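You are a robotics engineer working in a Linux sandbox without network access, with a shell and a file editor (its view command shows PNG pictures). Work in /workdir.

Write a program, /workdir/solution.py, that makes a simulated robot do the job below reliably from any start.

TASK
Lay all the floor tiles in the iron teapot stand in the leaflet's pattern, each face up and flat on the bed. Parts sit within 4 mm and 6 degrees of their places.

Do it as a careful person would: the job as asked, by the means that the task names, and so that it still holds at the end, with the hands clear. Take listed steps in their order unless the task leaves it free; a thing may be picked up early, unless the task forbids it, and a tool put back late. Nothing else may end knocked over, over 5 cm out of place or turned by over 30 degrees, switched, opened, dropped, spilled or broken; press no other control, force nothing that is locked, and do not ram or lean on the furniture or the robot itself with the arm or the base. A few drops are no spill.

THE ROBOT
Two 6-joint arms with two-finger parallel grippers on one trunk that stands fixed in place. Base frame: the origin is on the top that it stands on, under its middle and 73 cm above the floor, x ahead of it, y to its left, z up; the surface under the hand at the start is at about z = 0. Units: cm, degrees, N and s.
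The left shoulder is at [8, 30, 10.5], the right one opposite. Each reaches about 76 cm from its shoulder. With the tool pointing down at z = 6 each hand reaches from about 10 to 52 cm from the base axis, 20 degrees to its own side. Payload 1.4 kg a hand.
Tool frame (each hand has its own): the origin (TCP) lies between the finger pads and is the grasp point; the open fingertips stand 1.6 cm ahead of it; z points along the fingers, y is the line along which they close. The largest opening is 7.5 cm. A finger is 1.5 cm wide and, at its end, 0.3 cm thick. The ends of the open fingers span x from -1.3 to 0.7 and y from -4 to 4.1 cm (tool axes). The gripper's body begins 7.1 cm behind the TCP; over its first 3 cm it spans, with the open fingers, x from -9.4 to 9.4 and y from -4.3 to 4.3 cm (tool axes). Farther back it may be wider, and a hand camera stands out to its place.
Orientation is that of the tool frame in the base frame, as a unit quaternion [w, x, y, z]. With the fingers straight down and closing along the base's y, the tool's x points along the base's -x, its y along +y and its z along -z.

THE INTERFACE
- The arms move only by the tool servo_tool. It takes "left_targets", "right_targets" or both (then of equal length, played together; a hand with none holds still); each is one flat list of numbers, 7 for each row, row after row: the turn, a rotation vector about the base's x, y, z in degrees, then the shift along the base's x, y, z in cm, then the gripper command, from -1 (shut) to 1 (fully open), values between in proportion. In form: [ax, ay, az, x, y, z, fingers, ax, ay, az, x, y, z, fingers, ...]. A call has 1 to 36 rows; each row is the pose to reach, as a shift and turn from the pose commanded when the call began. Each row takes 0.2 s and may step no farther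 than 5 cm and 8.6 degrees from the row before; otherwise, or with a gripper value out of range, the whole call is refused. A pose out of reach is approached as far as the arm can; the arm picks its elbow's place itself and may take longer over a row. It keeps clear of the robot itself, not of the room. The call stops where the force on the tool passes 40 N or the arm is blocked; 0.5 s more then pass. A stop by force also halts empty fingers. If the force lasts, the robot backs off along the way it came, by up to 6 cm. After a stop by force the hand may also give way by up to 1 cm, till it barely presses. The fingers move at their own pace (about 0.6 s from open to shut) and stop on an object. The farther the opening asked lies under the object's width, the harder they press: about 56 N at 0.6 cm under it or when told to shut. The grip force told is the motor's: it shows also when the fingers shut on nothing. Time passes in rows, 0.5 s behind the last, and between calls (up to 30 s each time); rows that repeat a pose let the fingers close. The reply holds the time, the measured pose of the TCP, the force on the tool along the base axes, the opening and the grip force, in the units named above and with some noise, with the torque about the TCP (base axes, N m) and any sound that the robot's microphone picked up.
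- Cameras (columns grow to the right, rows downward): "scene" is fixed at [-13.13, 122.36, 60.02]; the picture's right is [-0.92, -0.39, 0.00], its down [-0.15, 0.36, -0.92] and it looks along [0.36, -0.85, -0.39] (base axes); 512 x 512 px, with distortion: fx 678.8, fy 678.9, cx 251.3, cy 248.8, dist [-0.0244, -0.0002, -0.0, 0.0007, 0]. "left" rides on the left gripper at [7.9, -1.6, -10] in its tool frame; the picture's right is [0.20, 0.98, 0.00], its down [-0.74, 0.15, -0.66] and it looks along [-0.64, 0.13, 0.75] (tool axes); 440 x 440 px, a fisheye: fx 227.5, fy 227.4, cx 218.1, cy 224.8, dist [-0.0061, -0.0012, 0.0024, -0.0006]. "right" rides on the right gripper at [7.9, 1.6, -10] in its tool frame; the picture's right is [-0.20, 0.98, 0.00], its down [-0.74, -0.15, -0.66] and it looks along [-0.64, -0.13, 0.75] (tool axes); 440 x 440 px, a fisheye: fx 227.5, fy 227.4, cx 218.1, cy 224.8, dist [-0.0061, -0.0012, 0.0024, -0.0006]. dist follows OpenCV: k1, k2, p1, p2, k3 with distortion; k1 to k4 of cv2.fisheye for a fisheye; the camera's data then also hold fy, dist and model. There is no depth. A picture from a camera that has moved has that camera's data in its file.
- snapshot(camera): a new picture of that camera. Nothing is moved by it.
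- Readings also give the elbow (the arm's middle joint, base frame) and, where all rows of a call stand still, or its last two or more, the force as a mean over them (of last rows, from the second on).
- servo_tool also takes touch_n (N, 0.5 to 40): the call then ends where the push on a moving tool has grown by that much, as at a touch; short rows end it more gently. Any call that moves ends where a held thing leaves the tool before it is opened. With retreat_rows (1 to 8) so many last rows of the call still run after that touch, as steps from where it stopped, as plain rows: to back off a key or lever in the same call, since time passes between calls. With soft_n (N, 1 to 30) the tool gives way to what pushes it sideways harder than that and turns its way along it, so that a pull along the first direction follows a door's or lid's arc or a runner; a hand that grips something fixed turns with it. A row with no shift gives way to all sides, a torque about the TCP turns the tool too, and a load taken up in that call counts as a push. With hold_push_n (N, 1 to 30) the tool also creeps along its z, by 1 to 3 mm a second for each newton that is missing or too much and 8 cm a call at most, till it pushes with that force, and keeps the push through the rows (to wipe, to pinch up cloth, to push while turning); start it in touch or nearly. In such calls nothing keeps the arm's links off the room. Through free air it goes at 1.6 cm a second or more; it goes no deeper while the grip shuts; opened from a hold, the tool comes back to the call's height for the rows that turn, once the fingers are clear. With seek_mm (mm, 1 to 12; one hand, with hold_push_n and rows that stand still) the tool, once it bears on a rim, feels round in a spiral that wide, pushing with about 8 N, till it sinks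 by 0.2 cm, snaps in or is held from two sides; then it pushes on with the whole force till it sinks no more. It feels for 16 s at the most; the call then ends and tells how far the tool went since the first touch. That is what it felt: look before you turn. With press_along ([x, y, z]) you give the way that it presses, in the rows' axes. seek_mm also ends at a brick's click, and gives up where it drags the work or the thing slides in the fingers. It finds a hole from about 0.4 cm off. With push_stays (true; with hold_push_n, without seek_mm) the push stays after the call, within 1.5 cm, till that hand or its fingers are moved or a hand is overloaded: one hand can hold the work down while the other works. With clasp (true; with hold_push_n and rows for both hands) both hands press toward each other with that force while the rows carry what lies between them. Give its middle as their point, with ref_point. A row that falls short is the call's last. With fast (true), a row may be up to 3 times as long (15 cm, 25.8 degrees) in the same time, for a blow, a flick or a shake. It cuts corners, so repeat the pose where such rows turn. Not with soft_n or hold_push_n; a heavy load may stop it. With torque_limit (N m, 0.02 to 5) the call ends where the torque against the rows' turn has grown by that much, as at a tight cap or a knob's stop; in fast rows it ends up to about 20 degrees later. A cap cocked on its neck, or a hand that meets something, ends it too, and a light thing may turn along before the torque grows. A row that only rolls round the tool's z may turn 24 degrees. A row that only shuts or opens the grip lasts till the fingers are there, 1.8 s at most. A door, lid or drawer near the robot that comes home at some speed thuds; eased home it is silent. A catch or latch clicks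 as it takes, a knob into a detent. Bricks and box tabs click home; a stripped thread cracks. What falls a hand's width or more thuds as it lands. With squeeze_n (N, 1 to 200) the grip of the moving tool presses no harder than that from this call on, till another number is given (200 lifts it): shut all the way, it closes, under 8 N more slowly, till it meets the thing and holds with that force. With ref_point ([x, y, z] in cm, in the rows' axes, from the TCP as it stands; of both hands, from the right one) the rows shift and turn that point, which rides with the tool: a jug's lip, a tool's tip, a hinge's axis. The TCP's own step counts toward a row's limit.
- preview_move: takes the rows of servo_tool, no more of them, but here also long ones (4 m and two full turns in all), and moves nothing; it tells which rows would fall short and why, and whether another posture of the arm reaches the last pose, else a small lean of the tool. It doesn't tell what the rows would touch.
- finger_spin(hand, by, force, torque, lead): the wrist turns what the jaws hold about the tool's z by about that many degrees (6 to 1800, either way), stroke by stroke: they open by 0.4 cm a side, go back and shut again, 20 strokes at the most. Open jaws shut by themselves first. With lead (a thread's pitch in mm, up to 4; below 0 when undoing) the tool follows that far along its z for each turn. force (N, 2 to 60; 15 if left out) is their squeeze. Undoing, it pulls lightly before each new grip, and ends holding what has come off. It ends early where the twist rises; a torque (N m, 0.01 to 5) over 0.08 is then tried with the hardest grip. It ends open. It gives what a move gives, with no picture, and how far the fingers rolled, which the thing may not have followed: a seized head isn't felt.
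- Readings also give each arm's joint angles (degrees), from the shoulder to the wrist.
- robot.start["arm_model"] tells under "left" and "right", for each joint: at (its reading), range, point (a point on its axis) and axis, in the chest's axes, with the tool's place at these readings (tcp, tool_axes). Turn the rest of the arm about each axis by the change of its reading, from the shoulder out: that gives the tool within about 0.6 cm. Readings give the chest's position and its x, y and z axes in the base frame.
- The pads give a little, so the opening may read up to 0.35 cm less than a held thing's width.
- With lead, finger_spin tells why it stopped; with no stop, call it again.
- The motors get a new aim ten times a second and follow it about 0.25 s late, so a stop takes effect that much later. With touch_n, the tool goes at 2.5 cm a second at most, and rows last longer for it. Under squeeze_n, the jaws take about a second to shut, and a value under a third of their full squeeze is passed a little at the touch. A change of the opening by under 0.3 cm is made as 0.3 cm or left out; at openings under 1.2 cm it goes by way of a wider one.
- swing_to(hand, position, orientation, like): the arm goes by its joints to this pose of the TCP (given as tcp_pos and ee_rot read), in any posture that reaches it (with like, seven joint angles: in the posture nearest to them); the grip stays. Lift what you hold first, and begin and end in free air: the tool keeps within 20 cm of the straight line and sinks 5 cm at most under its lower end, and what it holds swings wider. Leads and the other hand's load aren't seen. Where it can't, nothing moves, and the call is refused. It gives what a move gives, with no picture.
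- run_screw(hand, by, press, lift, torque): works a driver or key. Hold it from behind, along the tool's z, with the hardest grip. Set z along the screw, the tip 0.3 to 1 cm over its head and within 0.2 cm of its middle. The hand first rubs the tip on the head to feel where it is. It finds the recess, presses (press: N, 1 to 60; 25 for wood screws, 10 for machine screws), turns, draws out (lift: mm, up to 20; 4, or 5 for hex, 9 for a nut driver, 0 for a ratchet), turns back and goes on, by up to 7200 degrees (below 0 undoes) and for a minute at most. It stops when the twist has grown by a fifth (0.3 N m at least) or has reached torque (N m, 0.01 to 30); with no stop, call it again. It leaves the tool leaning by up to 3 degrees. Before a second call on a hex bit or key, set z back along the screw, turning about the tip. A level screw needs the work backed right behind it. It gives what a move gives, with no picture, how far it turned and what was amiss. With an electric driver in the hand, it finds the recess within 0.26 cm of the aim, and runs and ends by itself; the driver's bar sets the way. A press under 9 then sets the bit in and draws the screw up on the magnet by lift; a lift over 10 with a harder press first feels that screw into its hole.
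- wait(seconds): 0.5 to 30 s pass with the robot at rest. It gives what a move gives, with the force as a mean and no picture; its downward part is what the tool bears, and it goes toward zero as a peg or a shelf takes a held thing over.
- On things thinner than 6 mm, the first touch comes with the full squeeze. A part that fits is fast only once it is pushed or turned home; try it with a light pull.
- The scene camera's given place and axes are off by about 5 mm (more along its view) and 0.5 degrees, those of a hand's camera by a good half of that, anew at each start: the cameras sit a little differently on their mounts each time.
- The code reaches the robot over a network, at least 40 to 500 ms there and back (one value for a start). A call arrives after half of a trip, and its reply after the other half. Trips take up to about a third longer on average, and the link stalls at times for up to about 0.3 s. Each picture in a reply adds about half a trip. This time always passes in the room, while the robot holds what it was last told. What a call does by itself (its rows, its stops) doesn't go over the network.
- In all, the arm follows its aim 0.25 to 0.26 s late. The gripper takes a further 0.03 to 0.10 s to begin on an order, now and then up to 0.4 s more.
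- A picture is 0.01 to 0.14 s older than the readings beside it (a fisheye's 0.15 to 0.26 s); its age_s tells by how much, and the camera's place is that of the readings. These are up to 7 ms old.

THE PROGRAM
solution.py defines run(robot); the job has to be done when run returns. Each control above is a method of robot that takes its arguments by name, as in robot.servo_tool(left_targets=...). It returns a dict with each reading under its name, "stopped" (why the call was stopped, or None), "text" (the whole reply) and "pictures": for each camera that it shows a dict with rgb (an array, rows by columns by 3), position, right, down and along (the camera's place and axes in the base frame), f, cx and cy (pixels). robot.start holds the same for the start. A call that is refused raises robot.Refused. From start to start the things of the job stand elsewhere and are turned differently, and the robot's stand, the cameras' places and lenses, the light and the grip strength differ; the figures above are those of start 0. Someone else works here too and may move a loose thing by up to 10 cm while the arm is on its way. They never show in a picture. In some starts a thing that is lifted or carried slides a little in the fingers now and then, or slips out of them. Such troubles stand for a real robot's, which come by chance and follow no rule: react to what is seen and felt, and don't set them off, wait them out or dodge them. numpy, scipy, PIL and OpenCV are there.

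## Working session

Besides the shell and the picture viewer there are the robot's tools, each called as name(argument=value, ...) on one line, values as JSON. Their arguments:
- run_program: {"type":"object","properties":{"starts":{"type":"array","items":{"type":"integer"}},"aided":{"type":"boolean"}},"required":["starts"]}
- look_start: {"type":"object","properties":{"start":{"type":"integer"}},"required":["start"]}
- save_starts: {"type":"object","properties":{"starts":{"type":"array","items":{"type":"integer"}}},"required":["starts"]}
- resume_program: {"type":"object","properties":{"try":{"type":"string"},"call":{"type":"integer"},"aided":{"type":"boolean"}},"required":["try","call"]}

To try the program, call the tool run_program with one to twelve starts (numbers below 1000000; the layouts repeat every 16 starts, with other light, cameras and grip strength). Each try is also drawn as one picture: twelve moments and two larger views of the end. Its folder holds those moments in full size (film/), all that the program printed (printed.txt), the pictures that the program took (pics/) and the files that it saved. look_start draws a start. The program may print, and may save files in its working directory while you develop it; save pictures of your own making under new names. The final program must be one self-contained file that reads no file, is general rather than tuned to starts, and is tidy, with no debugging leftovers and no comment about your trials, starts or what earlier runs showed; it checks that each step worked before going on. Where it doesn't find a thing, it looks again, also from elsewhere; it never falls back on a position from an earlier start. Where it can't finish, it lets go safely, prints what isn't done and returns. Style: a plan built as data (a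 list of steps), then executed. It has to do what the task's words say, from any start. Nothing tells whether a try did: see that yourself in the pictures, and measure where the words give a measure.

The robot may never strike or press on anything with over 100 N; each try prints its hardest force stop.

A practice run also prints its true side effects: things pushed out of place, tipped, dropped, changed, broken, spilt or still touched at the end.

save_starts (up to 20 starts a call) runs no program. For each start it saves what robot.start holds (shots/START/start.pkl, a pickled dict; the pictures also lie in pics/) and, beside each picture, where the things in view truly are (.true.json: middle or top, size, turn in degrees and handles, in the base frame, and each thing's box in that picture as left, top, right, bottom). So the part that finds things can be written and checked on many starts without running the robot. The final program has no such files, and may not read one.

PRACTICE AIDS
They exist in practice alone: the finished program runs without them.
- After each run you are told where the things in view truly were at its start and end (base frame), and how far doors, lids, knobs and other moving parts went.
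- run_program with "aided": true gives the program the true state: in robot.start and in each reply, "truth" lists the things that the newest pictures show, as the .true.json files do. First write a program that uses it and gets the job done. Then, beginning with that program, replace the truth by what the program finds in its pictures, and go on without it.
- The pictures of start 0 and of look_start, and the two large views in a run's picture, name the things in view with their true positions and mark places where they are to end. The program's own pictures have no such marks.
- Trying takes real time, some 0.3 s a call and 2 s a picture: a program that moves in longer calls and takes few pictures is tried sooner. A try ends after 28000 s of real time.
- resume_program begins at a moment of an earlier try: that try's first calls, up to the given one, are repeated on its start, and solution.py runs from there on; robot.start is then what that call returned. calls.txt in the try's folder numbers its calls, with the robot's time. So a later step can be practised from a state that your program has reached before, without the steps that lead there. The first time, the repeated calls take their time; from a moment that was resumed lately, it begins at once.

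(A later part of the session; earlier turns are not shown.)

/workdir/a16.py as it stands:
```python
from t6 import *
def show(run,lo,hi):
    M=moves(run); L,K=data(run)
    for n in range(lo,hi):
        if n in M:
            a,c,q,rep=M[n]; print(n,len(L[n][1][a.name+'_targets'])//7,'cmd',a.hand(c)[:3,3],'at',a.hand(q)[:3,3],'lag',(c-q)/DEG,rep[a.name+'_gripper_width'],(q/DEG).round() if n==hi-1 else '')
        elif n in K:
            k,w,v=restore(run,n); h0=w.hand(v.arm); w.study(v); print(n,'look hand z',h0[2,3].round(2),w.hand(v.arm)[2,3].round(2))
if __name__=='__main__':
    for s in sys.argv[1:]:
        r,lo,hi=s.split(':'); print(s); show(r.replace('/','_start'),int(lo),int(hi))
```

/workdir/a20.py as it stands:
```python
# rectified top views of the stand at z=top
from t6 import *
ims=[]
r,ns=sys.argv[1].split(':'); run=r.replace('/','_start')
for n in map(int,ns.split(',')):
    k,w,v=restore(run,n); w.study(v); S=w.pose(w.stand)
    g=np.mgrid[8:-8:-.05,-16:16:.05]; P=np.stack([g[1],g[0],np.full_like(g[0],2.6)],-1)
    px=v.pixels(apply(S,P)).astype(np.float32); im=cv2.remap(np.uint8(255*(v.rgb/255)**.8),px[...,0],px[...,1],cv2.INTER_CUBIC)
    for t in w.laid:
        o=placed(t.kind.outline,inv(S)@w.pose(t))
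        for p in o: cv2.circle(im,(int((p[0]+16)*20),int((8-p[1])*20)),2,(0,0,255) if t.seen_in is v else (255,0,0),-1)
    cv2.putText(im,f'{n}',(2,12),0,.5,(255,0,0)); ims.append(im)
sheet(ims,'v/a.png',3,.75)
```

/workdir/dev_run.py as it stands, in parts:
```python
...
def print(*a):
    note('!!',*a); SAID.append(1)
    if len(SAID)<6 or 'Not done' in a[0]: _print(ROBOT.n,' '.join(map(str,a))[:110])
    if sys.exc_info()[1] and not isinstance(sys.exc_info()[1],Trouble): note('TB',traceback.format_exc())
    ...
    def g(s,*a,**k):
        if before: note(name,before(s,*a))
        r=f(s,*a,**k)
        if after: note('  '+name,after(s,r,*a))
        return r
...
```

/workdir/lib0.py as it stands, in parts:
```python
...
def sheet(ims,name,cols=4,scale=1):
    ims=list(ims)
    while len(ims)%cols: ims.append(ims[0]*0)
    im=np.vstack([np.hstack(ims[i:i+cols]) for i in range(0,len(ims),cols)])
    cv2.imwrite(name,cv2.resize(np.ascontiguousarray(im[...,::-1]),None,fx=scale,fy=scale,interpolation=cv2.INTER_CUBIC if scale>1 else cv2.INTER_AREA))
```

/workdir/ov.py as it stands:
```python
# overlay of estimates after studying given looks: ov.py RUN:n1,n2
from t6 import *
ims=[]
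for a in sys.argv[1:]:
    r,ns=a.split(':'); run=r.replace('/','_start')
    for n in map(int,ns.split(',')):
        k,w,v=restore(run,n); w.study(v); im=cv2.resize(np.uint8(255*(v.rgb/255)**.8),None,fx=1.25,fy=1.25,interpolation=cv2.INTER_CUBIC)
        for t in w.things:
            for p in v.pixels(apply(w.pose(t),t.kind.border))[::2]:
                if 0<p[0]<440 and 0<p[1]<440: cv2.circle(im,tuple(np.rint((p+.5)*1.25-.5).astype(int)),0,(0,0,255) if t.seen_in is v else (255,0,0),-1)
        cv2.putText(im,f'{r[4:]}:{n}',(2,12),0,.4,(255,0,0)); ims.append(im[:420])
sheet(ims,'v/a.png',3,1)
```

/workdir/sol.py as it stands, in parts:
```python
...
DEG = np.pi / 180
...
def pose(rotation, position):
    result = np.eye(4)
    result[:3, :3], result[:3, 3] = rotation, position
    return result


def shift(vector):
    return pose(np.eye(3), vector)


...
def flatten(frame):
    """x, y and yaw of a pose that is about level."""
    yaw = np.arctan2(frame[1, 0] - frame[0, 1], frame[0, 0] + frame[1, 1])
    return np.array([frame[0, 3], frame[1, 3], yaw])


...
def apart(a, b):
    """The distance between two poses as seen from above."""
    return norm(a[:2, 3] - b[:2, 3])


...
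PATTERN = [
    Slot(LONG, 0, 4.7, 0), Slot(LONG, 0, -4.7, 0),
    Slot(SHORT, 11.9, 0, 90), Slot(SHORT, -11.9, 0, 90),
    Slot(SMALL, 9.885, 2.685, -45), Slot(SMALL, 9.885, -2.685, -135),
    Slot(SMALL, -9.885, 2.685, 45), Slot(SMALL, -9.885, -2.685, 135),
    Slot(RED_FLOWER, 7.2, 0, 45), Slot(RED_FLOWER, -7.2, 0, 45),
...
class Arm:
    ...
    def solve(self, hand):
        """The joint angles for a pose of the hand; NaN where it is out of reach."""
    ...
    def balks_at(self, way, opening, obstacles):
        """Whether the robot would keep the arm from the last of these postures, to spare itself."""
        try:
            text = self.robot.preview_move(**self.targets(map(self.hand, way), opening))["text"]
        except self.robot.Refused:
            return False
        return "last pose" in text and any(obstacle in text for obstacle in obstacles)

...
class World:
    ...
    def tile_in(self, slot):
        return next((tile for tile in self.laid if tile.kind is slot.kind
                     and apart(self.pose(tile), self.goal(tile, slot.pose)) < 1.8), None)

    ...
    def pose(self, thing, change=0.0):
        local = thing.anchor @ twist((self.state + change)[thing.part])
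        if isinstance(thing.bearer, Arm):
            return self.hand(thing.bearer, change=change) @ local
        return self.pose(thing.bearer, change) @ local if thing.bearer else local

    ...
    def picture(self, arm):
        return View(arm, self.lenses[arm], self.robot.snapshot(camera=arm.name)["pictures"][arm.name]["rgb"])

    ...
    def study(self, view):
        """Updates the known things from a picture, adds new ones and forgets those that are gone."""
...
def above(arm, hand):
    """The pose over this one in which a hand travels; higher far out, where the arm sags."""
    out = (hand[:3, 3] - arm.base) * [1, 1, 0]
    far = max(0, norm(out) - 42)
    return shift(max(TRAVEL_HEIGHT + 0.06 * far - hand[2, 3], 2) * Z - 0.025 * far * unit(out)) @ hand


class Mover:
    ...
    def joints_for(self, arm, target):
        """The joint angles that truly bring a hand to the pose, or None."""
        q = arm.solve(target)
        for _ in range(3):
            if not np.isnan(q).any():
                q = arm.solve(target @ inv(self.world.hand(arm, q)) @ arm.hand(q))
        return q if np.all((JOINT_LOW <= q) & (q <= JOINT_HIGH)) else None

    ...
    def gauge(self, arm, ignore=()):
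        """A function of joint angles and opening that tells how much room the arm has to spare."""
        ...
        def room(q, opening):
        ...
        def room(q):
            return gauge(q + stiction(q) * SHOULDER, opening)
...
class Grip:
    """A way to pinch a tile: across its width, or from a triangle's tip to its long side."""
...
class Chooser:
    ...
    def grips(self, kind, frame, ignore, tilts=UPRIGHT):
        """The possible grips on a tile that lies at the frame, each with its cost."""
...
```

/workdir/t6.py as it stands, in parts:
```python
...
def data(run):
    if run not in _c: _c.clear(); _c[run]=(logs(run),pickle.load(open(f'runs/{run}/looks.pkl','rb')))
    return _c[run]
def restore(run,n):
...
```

```bash
cd /workdir
f() { awk -v a=$2 -v b=$3 '$1>=a && $1<=b' runs/020_start$1/trace.txt | grep -v "slide\|sink\|unload" | cut -c1-${4:-150}; }; echo 82; f 82 190 420 | tail -22; echo 86; f 86 95 250 | head -32; echo 87; f 87 612 720 | head -24
```

```text
82
 206   confirm red flower [68.84 39.7  21.05]
 206 take red flower [68.84 39.7  21.05] left 0 43
 220   take [-0.1  -0.29  0.2  -0.01  0.25 -0.17] open 4.95
 220 set_aside [27.35 39.81 51.05]
 233   let_go 
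 233 search_near [34.7  39.76  1.2 ]
 250 push small triangle [ 78.07  22.93 121.2 ] left tilt 64 [-2.31 -0.96  0.  ]
 266 confirm small triangle [ 77.01  21.84 121.08]
 270   confirm small triangle [ 77.11  21.64 125.31]
 272 push small triangle [ 77.11  21.64 125.31] left tilt 62 [-4.62 -1.91  0.  ]
 289 confirm small triangle [ 73.56  20.08 124.37]
 296   confirm GONE
 296 search_near [73.56 20.08  1.2 ]
 311   best_pose small triangle none
 311 search_near [45.95 21.72  2.09]
 326   best_pose small triangle none
 326 search_near [36.26 11.62  2.09]
 341   best_pose small triangle none
 397 !! fetch the far tiles: not found: small triangle
 400 search_near [73.56 20.08  1.2 ]
 415   best_pose small triangle none
 415 search_near [45.85 21.72  2.1 ]
86
  97   take [-0.05  0.04  0.29 -0.   -0.   -0.32] open 2.08
  97 set_aside [  30.    -38.9  -117.44]
 110   let_go 
 110 take long border [ 20.93 -16.17  79.84] right 0 0
 121   take [ 0.09  0.    0.11 -0.17 -0.02 -0.15] open 2.08
 123 !! lay the long border at (0, 4.7): the right arm stopped: stopped in row 5 (right hand): the held thing left the tool; the commanded pose is now
 128 search_near [ 26.63 -11.68   1.2 ]
 143   best_pose long border none
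 143 search_near [31.41 -4.6   2.1 ]
 158   best_pose long border none
 158 search_near [ 31.65 -18.59   2.1 ]
 173   best_pose long border none
 238 confirm long border [-9.05  3.55 91.1 ]
 241   confirm GONE
 245 !! lay the long border at (0, 4.7): not found: long border
 250 search_near [ 26.63 -11.68   1.2 ]
87
 616   let_go 
 616 take short border [ 29.95 -40.77  98.55] right 180 0
 627 !! lay the short border at (-11.9, 0): the right arm stopped: stopped in row 6 (right hand): the held thing left the tool; the commanded pose is 
 632 search_near [ 29.95 -40.73   1.2 ]
 647 take short border [ 30.36 -40.95  98.74] right 180 0
 658 !! lay the short border at (-11.9, 0): the right arm stopped: stopped in row 7 (right hand): the held thing left the tool; the commanded pose is 
 665 search_near [ 30.85 -41.31   1.2 ]
 680 take short border [ 30.72 -41.21  96.34] right 180 0
 692   take [-0.02  0.01  0.04 -0.13  0.08  0.11] open 2.05
 692 set_aside [ 30.   -38.23  96.34]
 705   let_go 
 705 take short border [ 29.81 -38.19  96.26] right 0 0
 716   take [ 0.03 -0.03 -0.02 -0.62 -0.09 -0.04] open 2.05
 716 set_aside [ 30.   -38.23  96.26]
```

```bash
cd /workdir && python3 ov.py 020/82:272,293,296 020/86:125,128,134 2>&1 | tail -3; python3 - <<'E'
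from t6 import *
print([n for n in data('020_start82')[1] if 268<n<312]);print([n for n in data('020_start86')[1] if 108<n<145])
E
grep "take short\|set_aside" runs/020_start87/trace.txt | awk '$1>440 && $1<830' | cut -c1-90;  grep -c "" runs/020_start87/trace.txt
```

```text
    L,K=data(run); d=K[n]; k=Worker(Fake(L[0][2])); w=k.world
                     ~^^^
KeyError: 272
[270, 277, 293, 296, 299, 302, 305, 308, 311]
[110, 114, 119, 128, 131, 134, 137, 140, 143]
 455 take short border [10.61 -9.85 54.33] right 0 0
 494 take short border [ 30.12 -40.85 100.45] right 180 0
 506 set_aside [ 30.   -40.73 100.45]
 519 take short border [ 29.97 -40.72 100.04] right 180 0
 530 set_aside [ 30.   -40.73 100.04]
 543 take short border [ 30.01 -40.74  99.76] right 180 0
 555 set_aside [ 30.   -40.73  99.76]
 568 take short border [ 29.84 -40.8   99.23] right 180 0
 579 set_aside [ 30.   -40.73  99.23]
 592 take short border [ 29.88 -40.67  98.94] right 180 0
 603 set_aside [ 30.   -40.73  98.94]
 616 take short border [ 29.95 -40.77  98.55] right 180 0
 647 take short border [ 30.36 -40.95  98.74] right 180 0
 680 take short border [ 30.72 -41.21  96.34] right 180 0
 692 set_aside [ 30.   -38.23  96.34]
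 705 take short border [ 29.81 -38.19  96.26] right 0 0
 716 set_aside [ 30.   -38.23  96.26]
 729 take short border [ 29.81 -38.21 -84.11] right 0 0
 740 set_aside [ 30.   -38.23 -84.11]
 753 take short border [ 29.88 -38.16 -84.21] right 0 0
 764 set_aside [ 32.5  -40.73  65.79]
 777 take short border [ 32.49 -40.69  65.89] right 0 0
 789 set_aside [ 32.5  -40.73  65.89]
 802 take short border [ 32.34 -40.66  65.75] right 180 0
 814 set_aside [ 30.   -40.73  65.75]
 829 take short border [  29.92  -40.69 -114.61] right 180 0
525
```

```bash
cd /workdir && python3 ov.py 020/82:277,293,296 020/86:128,131,137 2>&1 | tail -3
```

```text
(no output)
```

View /workdir/v/a.png

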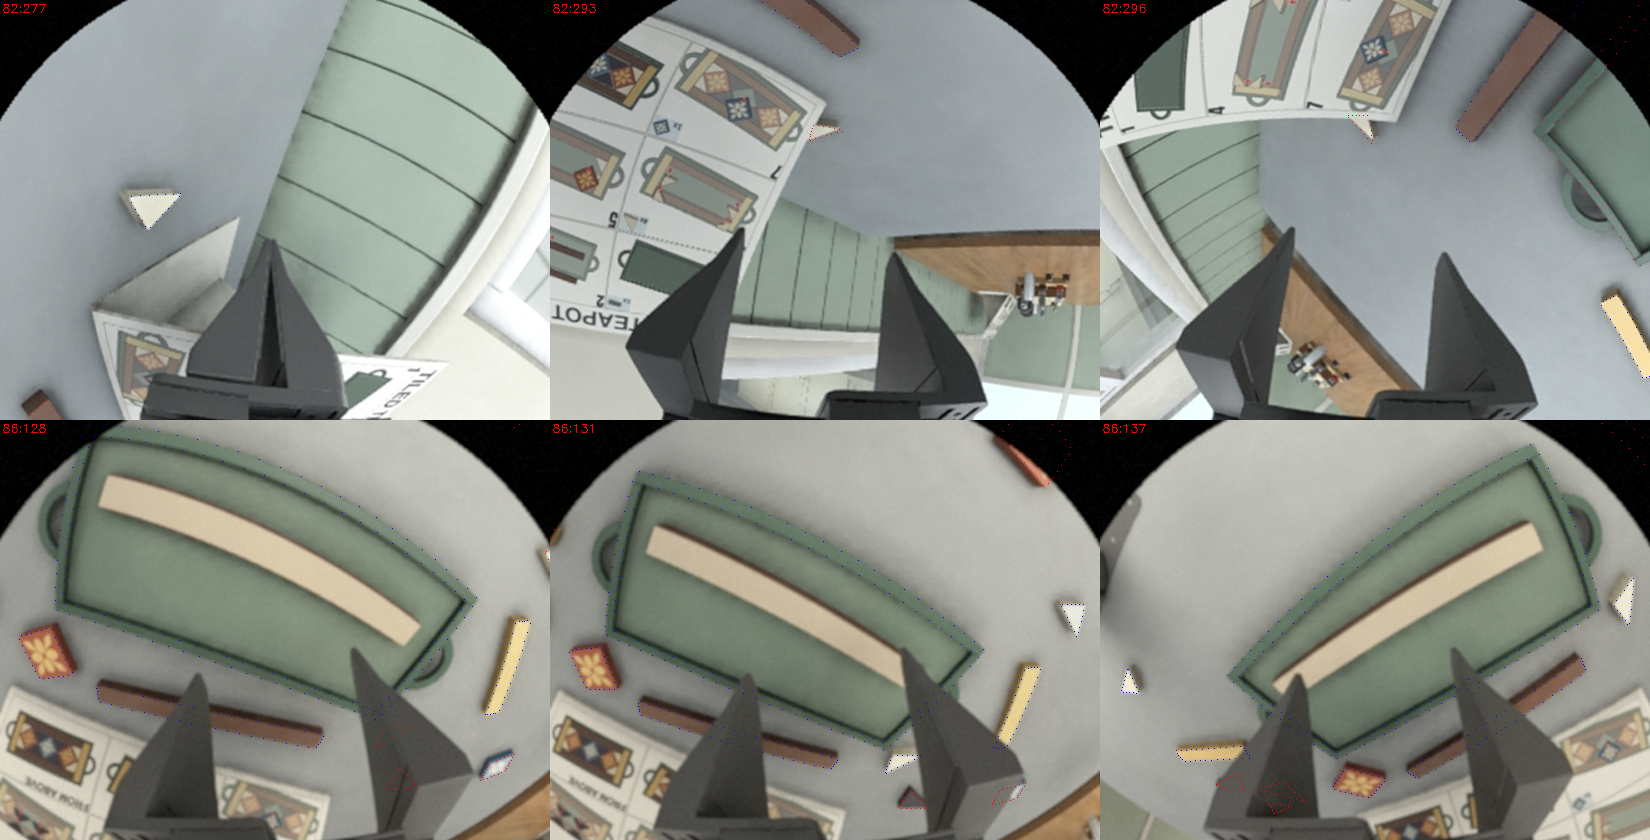

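```bash
cd /workdir
for s in 84 88 89 92 87 80 85; do echo == $s; grep -B1 '!!' runs/020_start$s/trace.txt | grep -v '^--' | head -$([ $s = 87 ] && echo 6 || echo 22) | sed 's/lay the [a-z ]*at ([^)]*)://' | cut -c1-125; done
```

```text
== 84
 252 take long border [ 48.73 -15.21 139.59] right 180 0
 256 !!  a long border isn't to be seen where it lay
 262 take long border [ 48.73 -15.21 139.56] right 180 0
 266 !!  a long border isn't to be seen where it lay
 272 take long border [ 48.72 -15.2  139.55] right 180 12
 276 !!  a long border isn't to be seen where it lay
 282 take long border [ 48.72 -15.2  139.54] right 0 -12
 292 !!  the fingers missed a long border
 299 take long border [ 48.69 -15.21 139.65] right 180 12
 303 !!  a long border isn't to be seen where it lay
 309 take long border [ 48.7  -15.21 139.62] right 0 -12
 313 !!  a long border isn't to be seen where it lay
 319 take long border [ 48.71 -15.22 139.59] right 180 25
 323 !!  a long border isn't to be seen where it lay
 329 take long border [ 48.71 -15.22 139.61] right 180 25
 333 !!  a long border isn't to be seen where it lay
 348   sink []
 351 !!  the fingers missed a long border
 367   sink []
 370 !!  the fingers missed a long border
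1055   set_right [-0.24 -0.14  0.    0.01  0.02]
1055 !! check the whole pattern: not right: small triangle at (-9.885, -2.685)
== 88
  81 take large triangle [ 52.62  -1.03 -96.47] left 180 -25
  87 !! fetch the far tiles: a large triangle isn't to be seen where it lay
  95 take large triangle [ 52.66  -1.05 -96.62] left 180 -35
 101 !! fetch the far tiles: a large triangle isn't to be seen where it lay
 109 take large triangle [ 52.67  -1.04 -96.66] left 180 -35
 115 !! fetch the far tiles: a large triangle isn't to be seen where it lay
 237 push long border [  8.92 -44.65   5.27] right tilt 35 [ 3.54 -3.54  0.  ]
 241 !!  the right hand can't come down to a long border
 265 push long border [  8.92 -44.65   5.27] right tilt 35 [ 3.54 -3.54  0.  ]
 269 !!  the right hand can't come down to a long border
 285 push long border [  8.92 -44.65   5.27] right tilt 35 [ 3.54 -3.54  0.  ]
 289 !!  the right hand can't come down to a long border
 481 take small triangle [  46.03  -55.34 -151.02] right 0 0
 492 !!  the right arm stopped: stopped in row 6 (right hand): the held thing left the tool; the commanded pose is now the me
 566   check_hold [ 0.35 -0.44  3.02  1.02  0.68] slip [-0.   -0.   -0.    0.    0.01  0.02]
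 571 !!  a small triangle has slipped in the fingers
 678   take [-0.06 -0.03  0.05 -0.28 -0.12 -0.16] open 4.96
 680 !!  the right arm stopped: stopped in row 12 (right hand): the held thing left the tool; the commanded pose is now the m
 700 take red flower [ 26.78 -30.43   1.31] right 0 -12
 704 !!  a red flower isn't to be seen where it lay
 722 take red flower [ 26.78 -30.43   1.12] right 0 -12
 726 !!  a red flower isn't to be seen where it lay
== 89
 414 push small triangle [  13.78  -23.3  -129.17] left tilt 20 [5. 0. 0.]
 420 !!  the left hand can't come down to a small triangle
 427 take small triangle [  13.78  -23.3  -129.17] left 0 35
 432 !!  the left hand can't come down to a small triangle
 439 take small triangle [  13.78  -23.3  -129.17] left 0 43
 444 !!  the left hand can't come down to a small triangle
 451 take small triangle [  13.78  -23.3  -129.17] left 0 35
 456 !!  the left hand can't come down to a small triangle
 462 take small triangle [  13.78  -23.3  -129.17] left 0 43
 467 !!  the left hand can't come down to a small triangle
 477 push small triangle [  13.78  -23.3  -129.17] left tilt 20 [5. 0. 0.]
 483 !!  the left hand can't come down to a small triangle
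 518 push small triangle [  17.08  -26.31 -140.81] left tilt 35 [ 4.62 -1.91  0.  ]
 528 !!  the left arm stopped: it fell short
 546 push small triangle [  17.08  -26.3  -140.82] left tilt 35 [4.62 1.91 0.  ]
 551 !!  the left arm stopped: it fell short
== 92
 144   check_hold [-0.09  0.32  0.08  2.28  0.02] slip [ 0.02  0.01  0.12 -0.21 -3.    0.21]
 144 !!  it doesn't go in
 857 push large triangle [  0.3   20.55 116.35] left tilt 20 [-2.5  0.   0. ]
 861 !!  the left arm has no free way
 897 take large triangle [  0.35  17.67 120.54] right 0 35
 902 !!  the right hand can't come down to a large triangle
 964 take large triangle [ 6.61 12.81 98.48] right 0 12
 967 !!  the right arm has no free way
== 87
 207 push red flower [ 70.88 -34.01  24.1 ] right tilt 45 [-5.  0.  0.]
 212 !! fetch the far tiles: a red flower isn't to be seen where it lay
 221 push red flower [ 70.88 -34.01  24.14] right tilt 45 [-5.  0.  0.]
 226 !! fetch the far tiles: a red flower isn't to be seen where it lay
 235 push red flower [ 70.87 -34.02  24.12] right tilt 45 [-5.  0.  0.]
 240 !! fetch the far tiles: a red flower isn't to be seen where it lay
== 80
  93 take long border [46.57  4.   86.57] left 0 0
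 103 !!  the left hand doesn't get to its place
 553 take large triangle [ 47.53  38.59 -90.73] left 0 0
 559 !!  a large triangle doesn't lie as it was last seen
== 85
 489 take red flower [ 10.93 -45.51  11.87] right 0 -12
 493 !!  a red flower isn't to be seen where it lay
 565 take red flower [50.38 -5.84  2.44] right 270 -12
 573 !!  the right hand doesn't get to its place
```

```bash
cd /workdir && grep -c "left the tool" runs/020*/trace.txt | tr '\n' ' '; cat t7.py; python3 ov.py 020/84:256,292 020/88:87,704 020/87:212 020/85:493 2>&1 | tail -3
```

```text
runs/020_start80/trace.txt:0 runs/020_start82/trace.txt:0 runs/020_start83/trace.txt:0 runs/020_start84/trace.txt:0 runs/020_start85/trace.txt:0 runs/020_start86/trace.txt:1 runs/020_start87/trace.txt:4 runs/020_start88/trace.txt:2 runs/020_start89/trace.txt:0 runs/020_start90/trace.txt:2 runs/020_start92/trace.txt:0 # debug the fits of looks:  t7.py RUN:kindprefix:n ...
from t6 import *
_fit=View.fit
def fit(s,edges,start,spread,*a,**k):
    r=_fit(s,edges,start,spread,*a,**k)
    kind=[q for q in KINDS.values() if q.edges is edges]
    if kind and kind[0].name.startswith(PRE) and norm(start[:3,3])<MAXD:
        print('  fit',(s.camera@start)[:3,3],None if r is None else f'sup {r.support:.2f} doubt {r.doubt:.1f} {untwist(inv(start)@r.pose)/[1,1,1,DEG,DEG,DEG]} tone {sample(s.tone,s.lens.project(apply(r.pose,kind[0].top))).mean(0)} d {norm(r.pose[:3,3]):.0f}',end='')
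    return r
View.fit=fit; MAXD=float(os.environ.get('D',36))
_m=World.sight
def m(s,view,thing,*a,**k):
    near=norm((s.pose(thing)-view.camera)[:3,3])<MAXD; r=_m(s,view,thing,*a,**k)
    if thing.kind.name.startswith(PRE) and near: print('   ->',r)
    return r
World.sight=m
ims=[]; box=eval(os.environ.get('B','(100,520,230,650)'))
for a in sys.argv[1:]:
    run,PRE,n=a.split(':'); n=int(n); run=run.replace('/','_start')
    k,w,v=restore(run,n); print(a,'grain %.1f'%v.grain); w.study(v)
    ims+=[im[box[0]:box[1],box[2]:box[3]] for im in ([cv2.resize(v.rgb.astype(np.uint8),None,fx=2,fy=2,interpolation=cv2.INTER_CUBIC)] if os.environ.get('RAW') else [])+[overlay(w,v,2)]]
sheet(ims,'v/a.png',min(4,len(ims)),float(os.environ.get('S',.9)))
```

View /workdir/v/a.png

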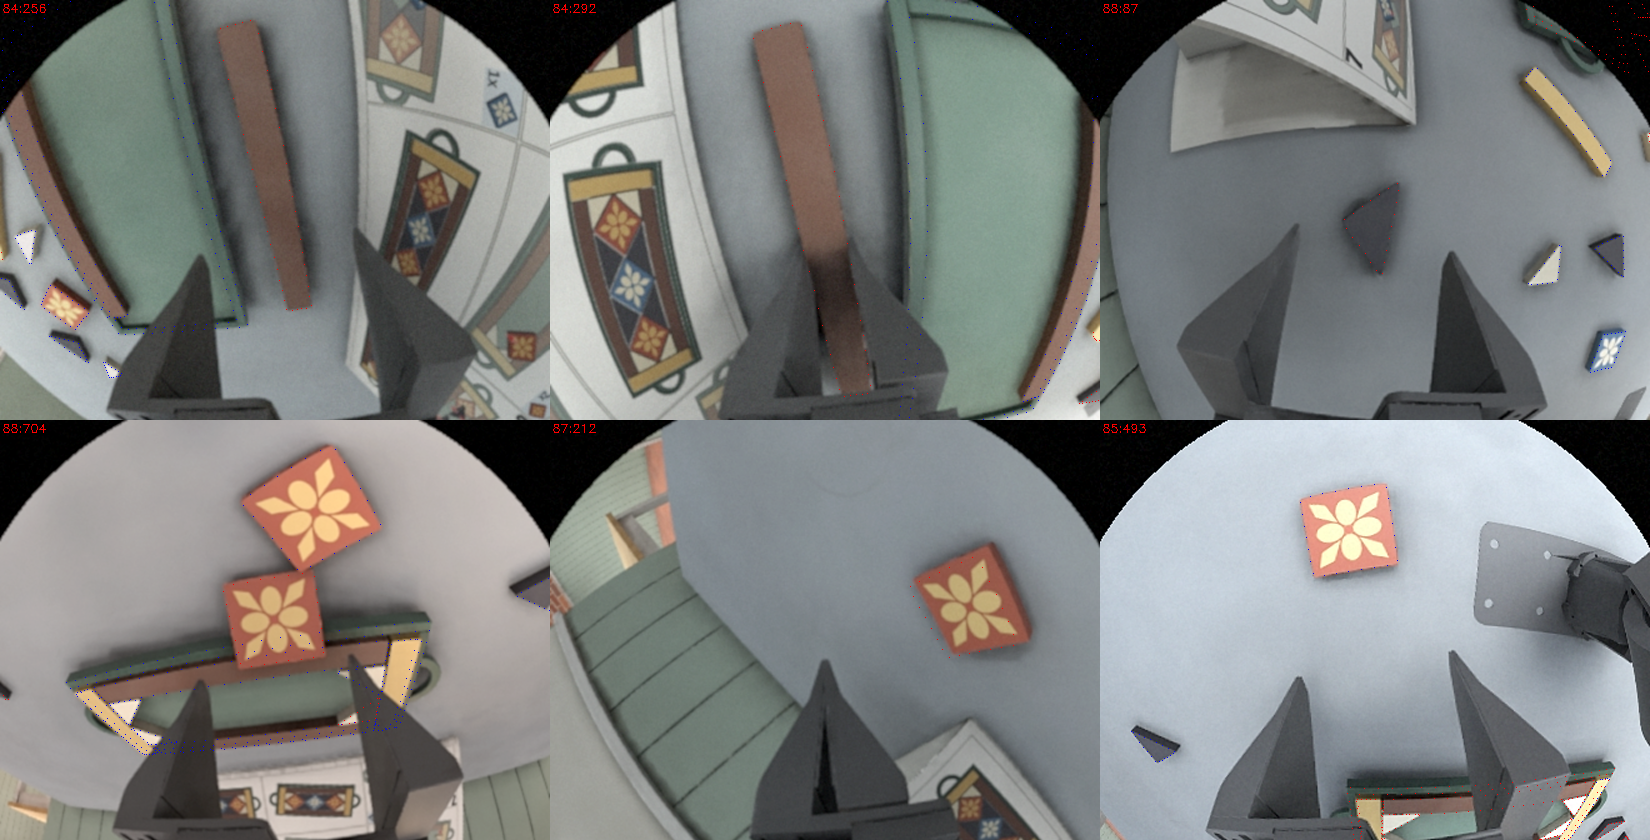

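```bash
cd /workdir && D=22 python3 t7.py 020/84:long:256 020/84:long:292 020/84:long:313 020/84:long:351 020/88:large:87 020/88:large:101 020/88:red:704 020/87:red:212 020/87:red:226 2>&1 | cut -c1-190; python3 - <<'E'
from t6 import *
ims=[]
for r,n in [(84,256),(84,292),(88,87),(87,212)]:
    k,w,v=restore(f'020_start{r}',n); w.study(v)
    pal=np.array([[150,150,150],[0,200,0],[220,100,0],[255,255,255],[0,0,0],[0,0,255],[255,0,255]],np.uint8); ims.append(pal[v.colours]*v.clear[...,None].astype(np.uint8))
sheet(ims,'v/b.png',4,.6)
E
```

```text
020/84:long:256 grain 3.7
  fit [ 48.73 -15.21  -0.  ] sup 0.79 doubt 0.8 [ 0.03 -0.01 -0.    0.   -0.04  0.04] tone [-0.63  0.47 -0.08] d 19  fit [ 48.73 -15.21  -0.  ] sup 0.81 doubt 3.0 [ 0.04 -0.02 -0.    0.   -0
020/84:long:292 grain 3.7
  fit [ 48.73 -15.2   -0.  ] sup 0.76 doubt 5.8 [-0.04 -0.02 -0.    0.01 -0.01 -0.15] tone [-1.17  0.34 -0.08] d 15  fit [ 48.73 -15.2   -0.  ] sup 0.78 doubt 6.9 [-0.05 -0.02 -0.01  0.01 -0
  fit [ 36.29 -24.15   1.42] sup 1.00 doubt 0.4 [-0.    0.01  0.03  0.05 -0.03  0.04] tone [-0.49  0.29 -0.06] d 20   -> True
020/84:long:313 grain 4.1
  fit [ 48.7  -15.21  -0.  ] sup 0.67 doubt 0.8 [-0.02  0.01 -0.02  0.02  0.04 -0.02] tone [-0.45  0.47 -0.08] d 18  fit [ 48.7  -15.21  -0.  ] sup 0.66 doubt 2.9 [-0.03  0.02 -0.02  0.02  0
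  fit [ 48.8  -15.02  -0.  ] sup 0.67 doubt 9.0 [-0.09  0.22 -0.03  0.04  0.03 -0.36] tone [-0.45  0.47 -0.08] d 18   -> False
  fit [ 48.8  -15.02  -0.  ] sup 0.66 doubt 9.0 [-0.09  0.22 -0.03  0.04  0.03 -0.35] tone [-0.45  0.47 -0.08] d 18   -> False
020/84:long:351 grain 3.2
   -> False
  fit [ 36.29 -24.15   1.42] sup 0.92 doubt 0.5 [-0.    0.   -0.    0.02  0.02 -0.  ] tone [-0.2   0.18 -0.04] d 19   -> True
020/88:large:87 grain 2.2
  fit [52.62 -1.03  0.  ] sup 0.52 doubt 2.2 [-0.06 -0.07 -0.36 -0.35  0.14  0.12] tone [-0.61 -0.   -0.04] d 21  fit [52.62 -1.03  0.  ] sup 0.62 doubt 3.0 [-0.07 -0.06 -0.27 -0.27  0.11  0
  fit [52.72 -0.99  0.  ] sup 0.54 doubt 4.0 [ 0.05 -0.08 -0.   -0.01  0.    3.8 ] tone [-0.61 -0.   -0.04] d 21   -> False
  fit [52.72 -0.99  0.  ] sup 0.52 doubt 4.0 [ 0.06 -0.08 -0.01 -0.02 -0.    3.68] tone [-0.61 -0.   -0.04] d 21   -> False
020/88:large:101 grain 2.2
  fit [52.66 -1.05  0.  ] sup 0.48 doubt 1.3 [-0.06  0.06  0.03  0.08  0.03  0.14] tone [-0.57 -0.01 -0.04] d 20  fit [52.66 -1.05  0.  ] sup 0.50 doubt 2.5 [-0.07  0.07  0.02  0.04  0.01  0
  fit [52.72 -1.06  0.  ] sup 0.53 doubt 3.9 [-0.03 -0.02  0.01  0.01  0.    3.67] tone [-0.57 -0.01 -0.04] d 20   -> False
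  fit [52.72 -1.06  0.  ] sup 0.50 doubt 3.9 [-0.03 -0.02  0.01  0.01  0.01  3.85] tone [-0.57 -0.01 -0.04] d 20   -> False
020/88:red:704 grain 1.4
  fit [ 20.58 -27.65   0.  ] sup 1.00 doubt 0.7 [-0.01 -0.02 -0.   -0.02  0.02  0.03] tone [-0.11  0.74 -0.05] d 15   -> True
  fit [ 26.78 -30.43   1.14] sup 0.58 doubt 2.1 [-0.06 -0.03  0.23 -0.61 -3.73 -0.49] tone [-0.27  0.72 -0.05] d 17  fit [ 26.78 -30.43   1.14] sup 0.63 doubt 3.3 [-0.07 -0.04  0.22 -0.61 -3
020/87:red:212 grain 2.2
  fit [ 70.88 -34.01  -0.  ] sup 0.35 doubt 1.5 [-0.06 -0.1   0.01 -0.04  0.03 -0.14] tone [-0.08  0.73 -0.02] d 17  fit [ 70.88 -34.01  -0.  ] sup 0.48 doubt 3.1 [-0.33 -0.24 -0.06  0.01  0
  fit [ 70.32 -34.37   0.  ] sup 0.65 doubt 4.1 [-0.22 -0.13  0.26 -0.11 -0.33 -1.25] tone [-0.1   0.8  -0.03] d 17   -> False
  fit [ 70.32 -34.37   0.  ] sup 0.65 doubt 4.1 [-0.22 -0.13  0.25 -0.11 -0.32 -1.23] tone [-0.1   0.8  -0.03] d 17   -> False
020/87:red:226 grain 2.2
  fit [ 70.88 -34.01  -0.  ] sup 0.52 doubt 1.4 [-0.04 -0.19  0.09 -0.14 -0.07 -0.16] tone [-0.11  0.77 -0.03] d 17  fit [ 70.88 -34.01  -0.  ] sup 0.50 doubt 3.2 [-0.02 -0.21  0.05 -0.04 -0
  fit [ 70.58 -34.21  -0.  ] sup 0.58 doubt 4.1 [-0.29 -0.12  0.29 -0.13 -0.37 -1.22] tone [-0.13  0.8  -0.03] d 16   -> False
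  fit [ 70.58 -34.21  -0.  ] sup 0.58 doubt 4.1 [-0.29 -0.12  0.28 -0.13 -0.37 -1.23] tone [-0.13  0.8  -0.03] d 16   -> False
```

View /workdir/v/b.png

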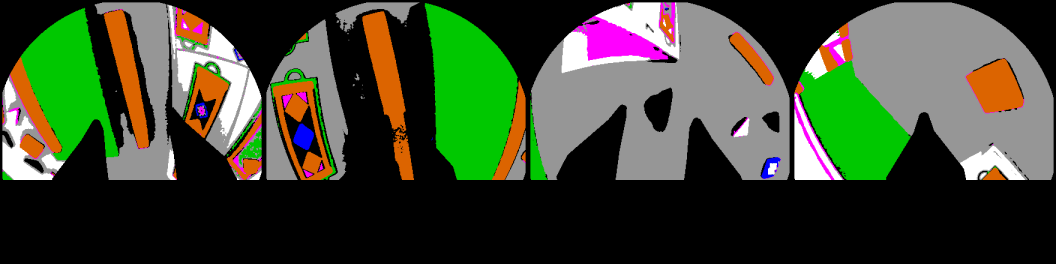

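```bash
cd /workdir && cat > pv.py <<'E'
from t6 import *
import re
for a in sys.argv[1:]:
    r,lo,hi=a.split(':'); L=data(r.replace('/','_start'))[0]; print(a)
    for n in range(int(lo),int(hi)+1):
        name,kw,rep,_=L[n]
        if name=='snapshot': continue
        k=next(iter(kw)); t=rep['text'] if name=='preview_move' else ' '.join(l for l in rep['text'].split('\n') if any(x in l for x in('reach','stopped','meet')))
        print(n,name[:4],k[0],len(kw[k])//7,np.round(kw[k][-7:],0),re.sub(r'; it does with.*|hand would fall short','',t)[:150])
E
python3 pv.py 020/88:235:241 020/92:856:861 020/92:963:967 020/89:524:528 020/89:550:551; python3 a16.py 020/80:98:104 020/85:570:574; python3 - <<'E'
from t6 import *
k,w,v=restore('020_start87',[n for n in data('020_start87')[1] if n>515][0]); S=w.pose(w.stand); print(flatten(S),flatten(w.leaflet), flatten(inv(S)@w.leaflet))
for s in PATTERN:
    F=S@s.pose; a=w.arms[1]
    print(s,round(apart(F,shift(a.base)),1),[(g.arm.name[0],g.degrees,g.tilt) for g in k.choose.grips(s.kind,F,[w.stand,*w.laid],(0,12,-12,20,-20,25,-25))][:6])
s=PATTERN[3]; F=S@s.pose; room=k.mover.gauge(a,[w.stand,*w.laid])
for d in (0,180):
  for t in (0,12,-12,25,-25):
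    H=F@Grip(a,d,t).pose(); print(d,t,(a.solve(H)/DEG).round(),room(k.mover.joints_for(a,H),3),room(k.mover.joints_for(a,above(a,H)),7.5))
E
```

```text
020/88:235:241
235 prev r 24 [ -68.  105. -255.  -23.   -7.   -4.   -1.] right : row 24 (row 24: the arm would meet the robot's body; short by 2.7 cm and 0.0 degrees; no clear posture reaches the last pose from here)
236 prev r 24 [ -19.   53. -147.  -21.   -7.   -3.   -1.] every row is in reach
237 prev r 24 [ -20.   53. -148.  -18.  -11.   -3.   -1.] every row is in reach
238 serv r 2 [-0. -0.  0.  0.  0.  0. -1.] 
239 prev r 24 [ -19.   53. -147.  -21.   -7.    1.   -1.] every row is in reach
240 serv r 23 [ -19.   53. -147.  -21.   -7.    1.   -1.] 
241 prev r 4 [ 0.  0. -0. -0.  0. -4. -1.] right : row 4 (row 4: the arm would meet the robot's body; short by 3.0 cm and 0.0 degrees; another posture of the arm reaches the last pose)
020/92:856:861
856 prev l 24 [  -1.   26. -131.  -10.  -20.  -11.   -1.] left : row 15, 16, 17, 18, 19, 20, 21, 22, 23, 24 (row 15: the arm would meet the other arm; short by 2.8 cm and 5.0 degrees; no clear posture reaches
857 prev l 24 [  -1.   26. -131.  -12.  -20.  -11.   -1.] left : row 15, 16, 17, 18, 19, 20, 21, 22, 23, 24 (row 15: the arm would meet the other arm; short by 2.8 cm and 5.0 degrees; no clear posture reaches
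858 serv l 2 [ 0. -0.  0. -0.  0.  0. -1.] 
859 prev r 26 [ -1.  -3. -28. -22. -29.   2.   1.] every row is in reach
860 serv r 15 [ -1.  -3. -28. -22. -29.   2.   1.] 
861 prev l 24 [  -1.   26. -131.  -10.  -20.   -6.   -1.] left : row 23, 24 (row 23: the arm would meet the robot's body; short by 1.4 cm and 1.0 degrees; no clear posture reaches the last pose from here)
020/92:963:967
963 prev l 16 [ 0.  0.  8.  0.  3. -7.  0.] left : row 16 (row 16: the arm would meet the robot's body; short by 0.8 cm and 0.0 degrees; no clear posture reaches the last pose from here
964 prev r 25 [  9. -14. 157.  -6.  53. -10.   0.] right : row 22, 23, 24, 25 (row 22: the arm would meet the other arm; short by 1.0 cm and 2.0 degrees; no clear posture reaches the last pose from her
965 prev l 21 [  4.  -1. 150.   7.  31.   3.   1.] every row is in reach
966 serv l 21 [  4.  -1. 150.   7.  31.   3.   1.] 
967 prev r 25 [  9. -14. 157.  -5.  53.  -6.   1.] right : row 24, 25 (row 24: the arm would meet the other arm; short by 0.6 cm and 1.0 degrees; no clear posture reaches the last pose from here
020/89:524:528
524 prev l 4 [-0. -0.  0. -0. -0. -5. -1.] every row is in reach
526 serv l 6 [-2. -0. -0.  0. -1. -4. -1.] 
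527 serv l 28 [ 0.  0.  0.  0. -0. -0. -1.] 
528 serv l 5 [ 4.  1.  0. -0.  1. -4. -1.] left hand out of reach, approached as far as the arm can: row 5 (row 5: the arm would meet the other arm; short by 0.4 cm and 0.0 degrees)
020/89:550:551
550 prev l 25 [-31. -21. -57.  -1. -68.  -5.  -1.] every row is in reach
551 serv l 34 [-31. -21. -57.  -1. -68.  -5.  -1.] left hand out of reach, approached as far as the arm can: row 32 (row 32: the arm would meet the other arm; short by 0.5 cm and 0.0 degrees)
020/80:98:104
98 2 cmd [46.94  2.41  6.8 ] at [46.64  2.11  7.51] lag [-0.57  1.35 -0.8   0.37 -0.26  0.28] 3.86 
99 7 cmd [47.13  2.25  1.95] at [47.16  1.82  3.19] lag [-0.5   1.02  0.9  -0.57 -0.26  0.34] 3.86 
100 28 cmd [47.13  2.25  1.95] at [47.33  2.1   2.25] lag [-0.07 -0.3   1.19 -0.56 -0.07  0.04] 3.86 
101 28 cmd [47.01  2.34  1.63] at [46.83  2.54  1.27] lag [ 0.04 -0.08 -0.6   0.12 -0.18  0.18] 3.86 
102 28 cmd [47.14  2.19  1.75] at [47.01  2.22  1.59] lag [-0.09 -0.01 -0.31  0.07 -0.11  0.01] 3.86 
103 28 cmd [47.14  2.27  1.65] at [47.23  2.15  2.  ] lag [-0.11  0.02  0.76 -0.49 -0.13  0.  ] 3.86 [ 30.  46.  62.  69.  91. 113.]
020/85:570:574
570 2 cmd [50.19 -6.65  5.88] at [50.22 -7.15  6.35] lag [ 0.29  1.14 -0.76  0.2  -0.84  0.76] 5.98 
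571 7 cmd [50.25 -6.52  1.01] at [50.69 -6.91  2.14] lag [ 0.35  1.13  0.64 -0.48 -0.75  0.35] 5.98 
572 28 cmd [50.25 -6.52  1.01] at [50.56 -6.88  1.5 ] lag [ 0.5   1.04 -0.84  0.83 -0.03  0.25] 5.98 
573 28 cmd [50.06 -6.47  0.71] at [50.55 -6.81  1.48] lag [0.62 0.79 0.17 0.19 0.15 0.32] 5.98 [ 19.  49.  60.  68.  80. 107.]
[ 46.65 -26.54   2.4 ] [ 54.29 -12.12  -0.69] [  4.07 -15.8   -3.09]
long border at (0, 4.7) 37.5 [('r', 180, 0), ('r', 180, 12), ('r', 180, 20), ('r', 180, 25)]
long border at (0, -4.7) 44.4 [('r', 0, -20), ('r', 0, -25), ('r', 180, 12), ('r', 180, 20), ('r', 180, 25)]
short border at (11.9, 0) 33.9 [('r', 180, 0), ('r', 180, 12), ('r', 180, -12), ('r', 180, 20), ('r', 180, 25)]
short border at (-11.9, 0) 49.7 [('r', 180, 20), ('r', 180, 25)]
small triangle at (9.885, 2.685) 32.6 [('r', 0, 0), ('r', 0, 12), ('r', 0, -12), ('r', 0, 20), ('r', 0, -20), ('r', 0, 25)]
small triangle at (9.885, -2.685) 37.2 [('r', 0, 0), ('r', 0, 12), ('r', 0, 20), ('r', 0, 25)]
small triangle at (-9.885, 2.685) 46.4 [('r', 180, 12), ('r', 180, 20), ('r', 180, 25)]
small triangle at (-9.885, -2.685) 49.8 []
red flower at (7.2, 0) 36.3 [('r', 90, 0), ('r', 90, 12), ('r', 90, -12), ('r', 90, 20), ('r', 90, -20), ('r', 90, 25)]
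red flower at (-7.2, 0) 46.0 [('r', 90, 0), ('r', 90, 12), ('r', 90, 20), ('r', 90, 25), ('r', 180, 12), ('r', 180, 20)]
large triangle at (3.6, 1.82) 37.0 [('r', 0, 0), ('r', 0, 12), ('r', 0, -12), ('r', 0, 20), ('r', 0, 25), ('r', 180, -20)]
large triangle at (3.6, -1.82) 39.9 [('r', 0, -12), ('r', 0, -20), ('r', 0, -25), ('r', 180, 0), ('r', 180, 12), ('r', 180, 20)]
large triangle at (-3.6, 1.82) 42.1 [('r', 0, 0), ('r', 0, 12), ('r', 0, 20), ('r', 0, 25)]
large triangle at (-3.6, -1.82) 44.6 [('r', 180, 12), ('r', 180, 20), ('r', 180, 25)]
blue flower at (0, 0) 40.8 [('r', 90, 0), ('r', 90, 12), ('r', 90, -12), ('r', 90, 20), ('r', 90, -20), ('r', 90, 25)]
0 0 [-10.  49.  56.  75.  90. 123.] -inf -inf
0 12 [ -6.  63.  28.  96. 100. 127.] -inf -inf
0 -12 [-14.  42.  71.  61.  80. 119.] -inf -inf
0 25 [nan nan nan nan nan nan] -inf -inf
0 -25 [-18.  38.  84.  48.  67. 117.] -inf -inf
180 0 [nan nan nan nan nan nan] -inf -inf
180 12 [ -5.  57.  40.  76.  81. -52.] 2.080957407487347 -inf
180 -12 [nan nan nan nan nan nan] -inf -inf
180 25 [ -9.  45.  63.  58.  69. -54.] 1.8582862311193726 5.309183493688862
180 -25 [nan nan nan nan nan nan] -inf -inf
```

```bash
cd /workdir && ls runs/020_start84; grep -h "  inspect" runs/020*/trace.txt runs/018*/trace.txt | cut -d' ' -f8-18 | cut -c1-150; grep "let_go \[\|set_right\|nudge\|  confirm small" runs/020_start84/trace.txt | awk '$1>450' | cut -c1-100 | head -40
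```

```text
calls.txt
film
film.png
log.pkl
looks.pkl
pics
printed.txt
solution.py
trace.txt
 483   let_go [ 0.04  0.03  0.    0.01 -0.09]
 521   let_go [0.02 0.03 0.   0.   0.42]
 556   let_go [-0.12 -0.2   0.    0.01  0.97]
 595   let_go [-0.04  0.08  0.    0.01  0.26]
 630   let_go [ 0.02 -0.03  0.    0.01  0.93]
 668   let_go [ 0.   -0.08  0.    0.01  0.61]
 713   let_go [-0.07  0.05  0.01  0.01 -0.1 ]
 785   let_go [ 0.1   0.02  0.    0.01 -0.07]
 828   let_go [0.03 0.09 0.   0.01 0.03]
 873   let_go [ 0.04 -0.    0.    0.01  0.23]
 913   let_go [ 0.03 -0.04  0.    0.02  0.04]
 993   let_go [ 0.02 -0.05  0.    0.02  0.08]
1049   let_go [-0.08 -0.08  0.01  0.02 -0.15]
1055 set_right small triangle [-0.24 -0.14  0.    0.01  0.02]
1055   set_right [-0.24 -0.14  0.    0.01  0.02]
1055 set_right small triangle [-0.24 -0.14  0.    0.01  0.02]
1055   set_right [-0.24 -0.14  0.    0.01  0.02]
1055 set_right small triangle [-0.24 -0.14  0.    0.01  0.02]
1055   set_right [-0.24 -0.14  0.    0.01  0.02]
1064 set_right small triangle [-0.26 -0.14  0.    0.01  0.04]
1064   set_right [-0.26 -0.14  0.    0.01  0.04]
1064 set_right small triangle [-0.26 -0.14  0.    0.01  0.04]
1064   set_right [-0.26 -0.14  0.    0.01  0.04]
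1064 set_right small triangle [-0.26 -0.14  0.    0.01  0.04]
1064   set_right [-0.26 -0.14  0.    0.01  0.04]
1073 set_right small triangle [-0.25 -0.14  0.    0.01 -0.  ]
1073   set_right [-0.25 -0.14  0.    0.01 -0.  ]
1073 set_right small triangle [-0.25 -0.14  0.    0.01 -0.  ]
1073   set_right [-0.25 -0.14  0.    0.01 -0.  ]
1073 set_right small triangle [-0.25 -0.14  0.    0.01 -0.  ]
1073   set_right [-0.25 -0.14  0.    0.01 -0.  ]
1082 set_right small triangle [-0.24 -0.14  0.    0.01  0.01]
1082   set_right [-0.24 -0.14  0.    0.01  0.01]
1082 set_right small triangle [-0.24 -0.14  0.    0.01  0.01]
1082   set_right [-0.24 -0.14  0.    0.01  0.01]
1082 set_right small triangle [-0.24 -0.14  0.    0.01  0.01]
1082   set_right [-0.24 -0.14  0.    0.01  0.01]
```

```bash
cd /workdir && grep -h "  inspect" runs/020*/trace.txt runs/018*/trace.txt | awk '{print $5,$6,"|",$7,$8,$9,$10,"|",$13,$14,$15,$16}'; awk '$1>=556 && $1<=631' runs/020_start84/trace.txt | grep "check_hold\|let_go\|take" | cut -c1-70; python3 - <<'E'
from t6 import *
run='020_start84'; last=None
for n in data(run)[1]:
    if n>550:
        k,w,v=restore(run,n); t=w.tile_in(PATTERN[7])
        if t:
            e=(inv(w.pose(w.stand))@w.pose(t)-PATTERN[7].pose)[:2,3]
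            if last is None or norm(e-last)>.03: print(n,e); last=e
print([n for n in data(run)[1] if n>1040])
E
```

```text
 556   let_go [-0.12 -0.2   0.    0.01  0.97]
 556 take small triangle [ 46.4  -46.43 -69.34] right 0 0
 569   take [ 0.12 -0.01  0.04  0.02 -0.08 -0.46] open 2.31
 572   check_hold [-0.31  0.08  2.36  1.39 -1.33] slip [ 0.01  0.    0
 579   check_hold [-0.33  0.1   1.83  1.12  0.15] slip [ 0.01  0.    0
 583   check_hold [-0.32  0.38  0.63  0.97  0.11] slip [ 0.01  0.    0
 590   check_hold [-0.03  0.03  0.8   0.31 -0.06] slip [ 0.01  0.    0
 595   let_go [-0.04  0.08  0.    0.01  0.26]
 595 take small triangle [  21.36   -0.44 -155.35] right 180 0
 606   take [-0.09  0.04  0.07 -0.11  0.08  0.27] open 2.31
 609   check_hold [ 0.14 -0.33  3.39  1.44 -0.15] slip [-0.    0.01  0
 615   check_hold [ 0.14 -0.41  1.75  1.06 -0.07] slip [-0.    0.01  0
 619   check_hold [ 0.29 -0.25  0.66  0.56 -0.09] slip [-0.    0.    0
 625   check_hold [ 0.04 -0.04  0.96  0.35 -0.04] slip [-0.    0.01  0
 630   let_go [ 0.02 -0.03  0.    0.01  0.93]
 630 take small triangle [  20.08  -27.24 -172.37] right 180 -12
668 [-0.08 -0.06]
672 [-0.11 -0.17]
753 [-0.07 -0.15]
767 [-0.1  -0.15]
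780 [-0.1  -0.18]
785 [-0.17 -0.24]
812 [-0.2  -0.23]
831 [-0.19 -0.18]
837 [-0.17 -0.22]
929 [-0.29 -0.26]
978 [-0.27 -0.24]
996 [-0.22 -0.24]
1002 [-0.34 -0.23]
1026 [-0.29 -0.24]
1052 [-0.27 -0.25]
1055 [-0.38 -0.25]
1061 [-0.35 -0.23]
1064 [-0.39 -0.24]
1076 [-0.36 -0.23]
[1044, 1049, 1052, 1055, 1058, 1061, 1064, 1067, 1070, 1073, 1076, 1079, 1082]
```

```bash
cd /workdir && sed -i 's/sheet(ims,.v\/a.png.,3,.75)/sheet(ims,"v\/a.png",2,1)/' a20.py && python3 a20.py 020/84:1052,1055
```

```text
(no output)
```

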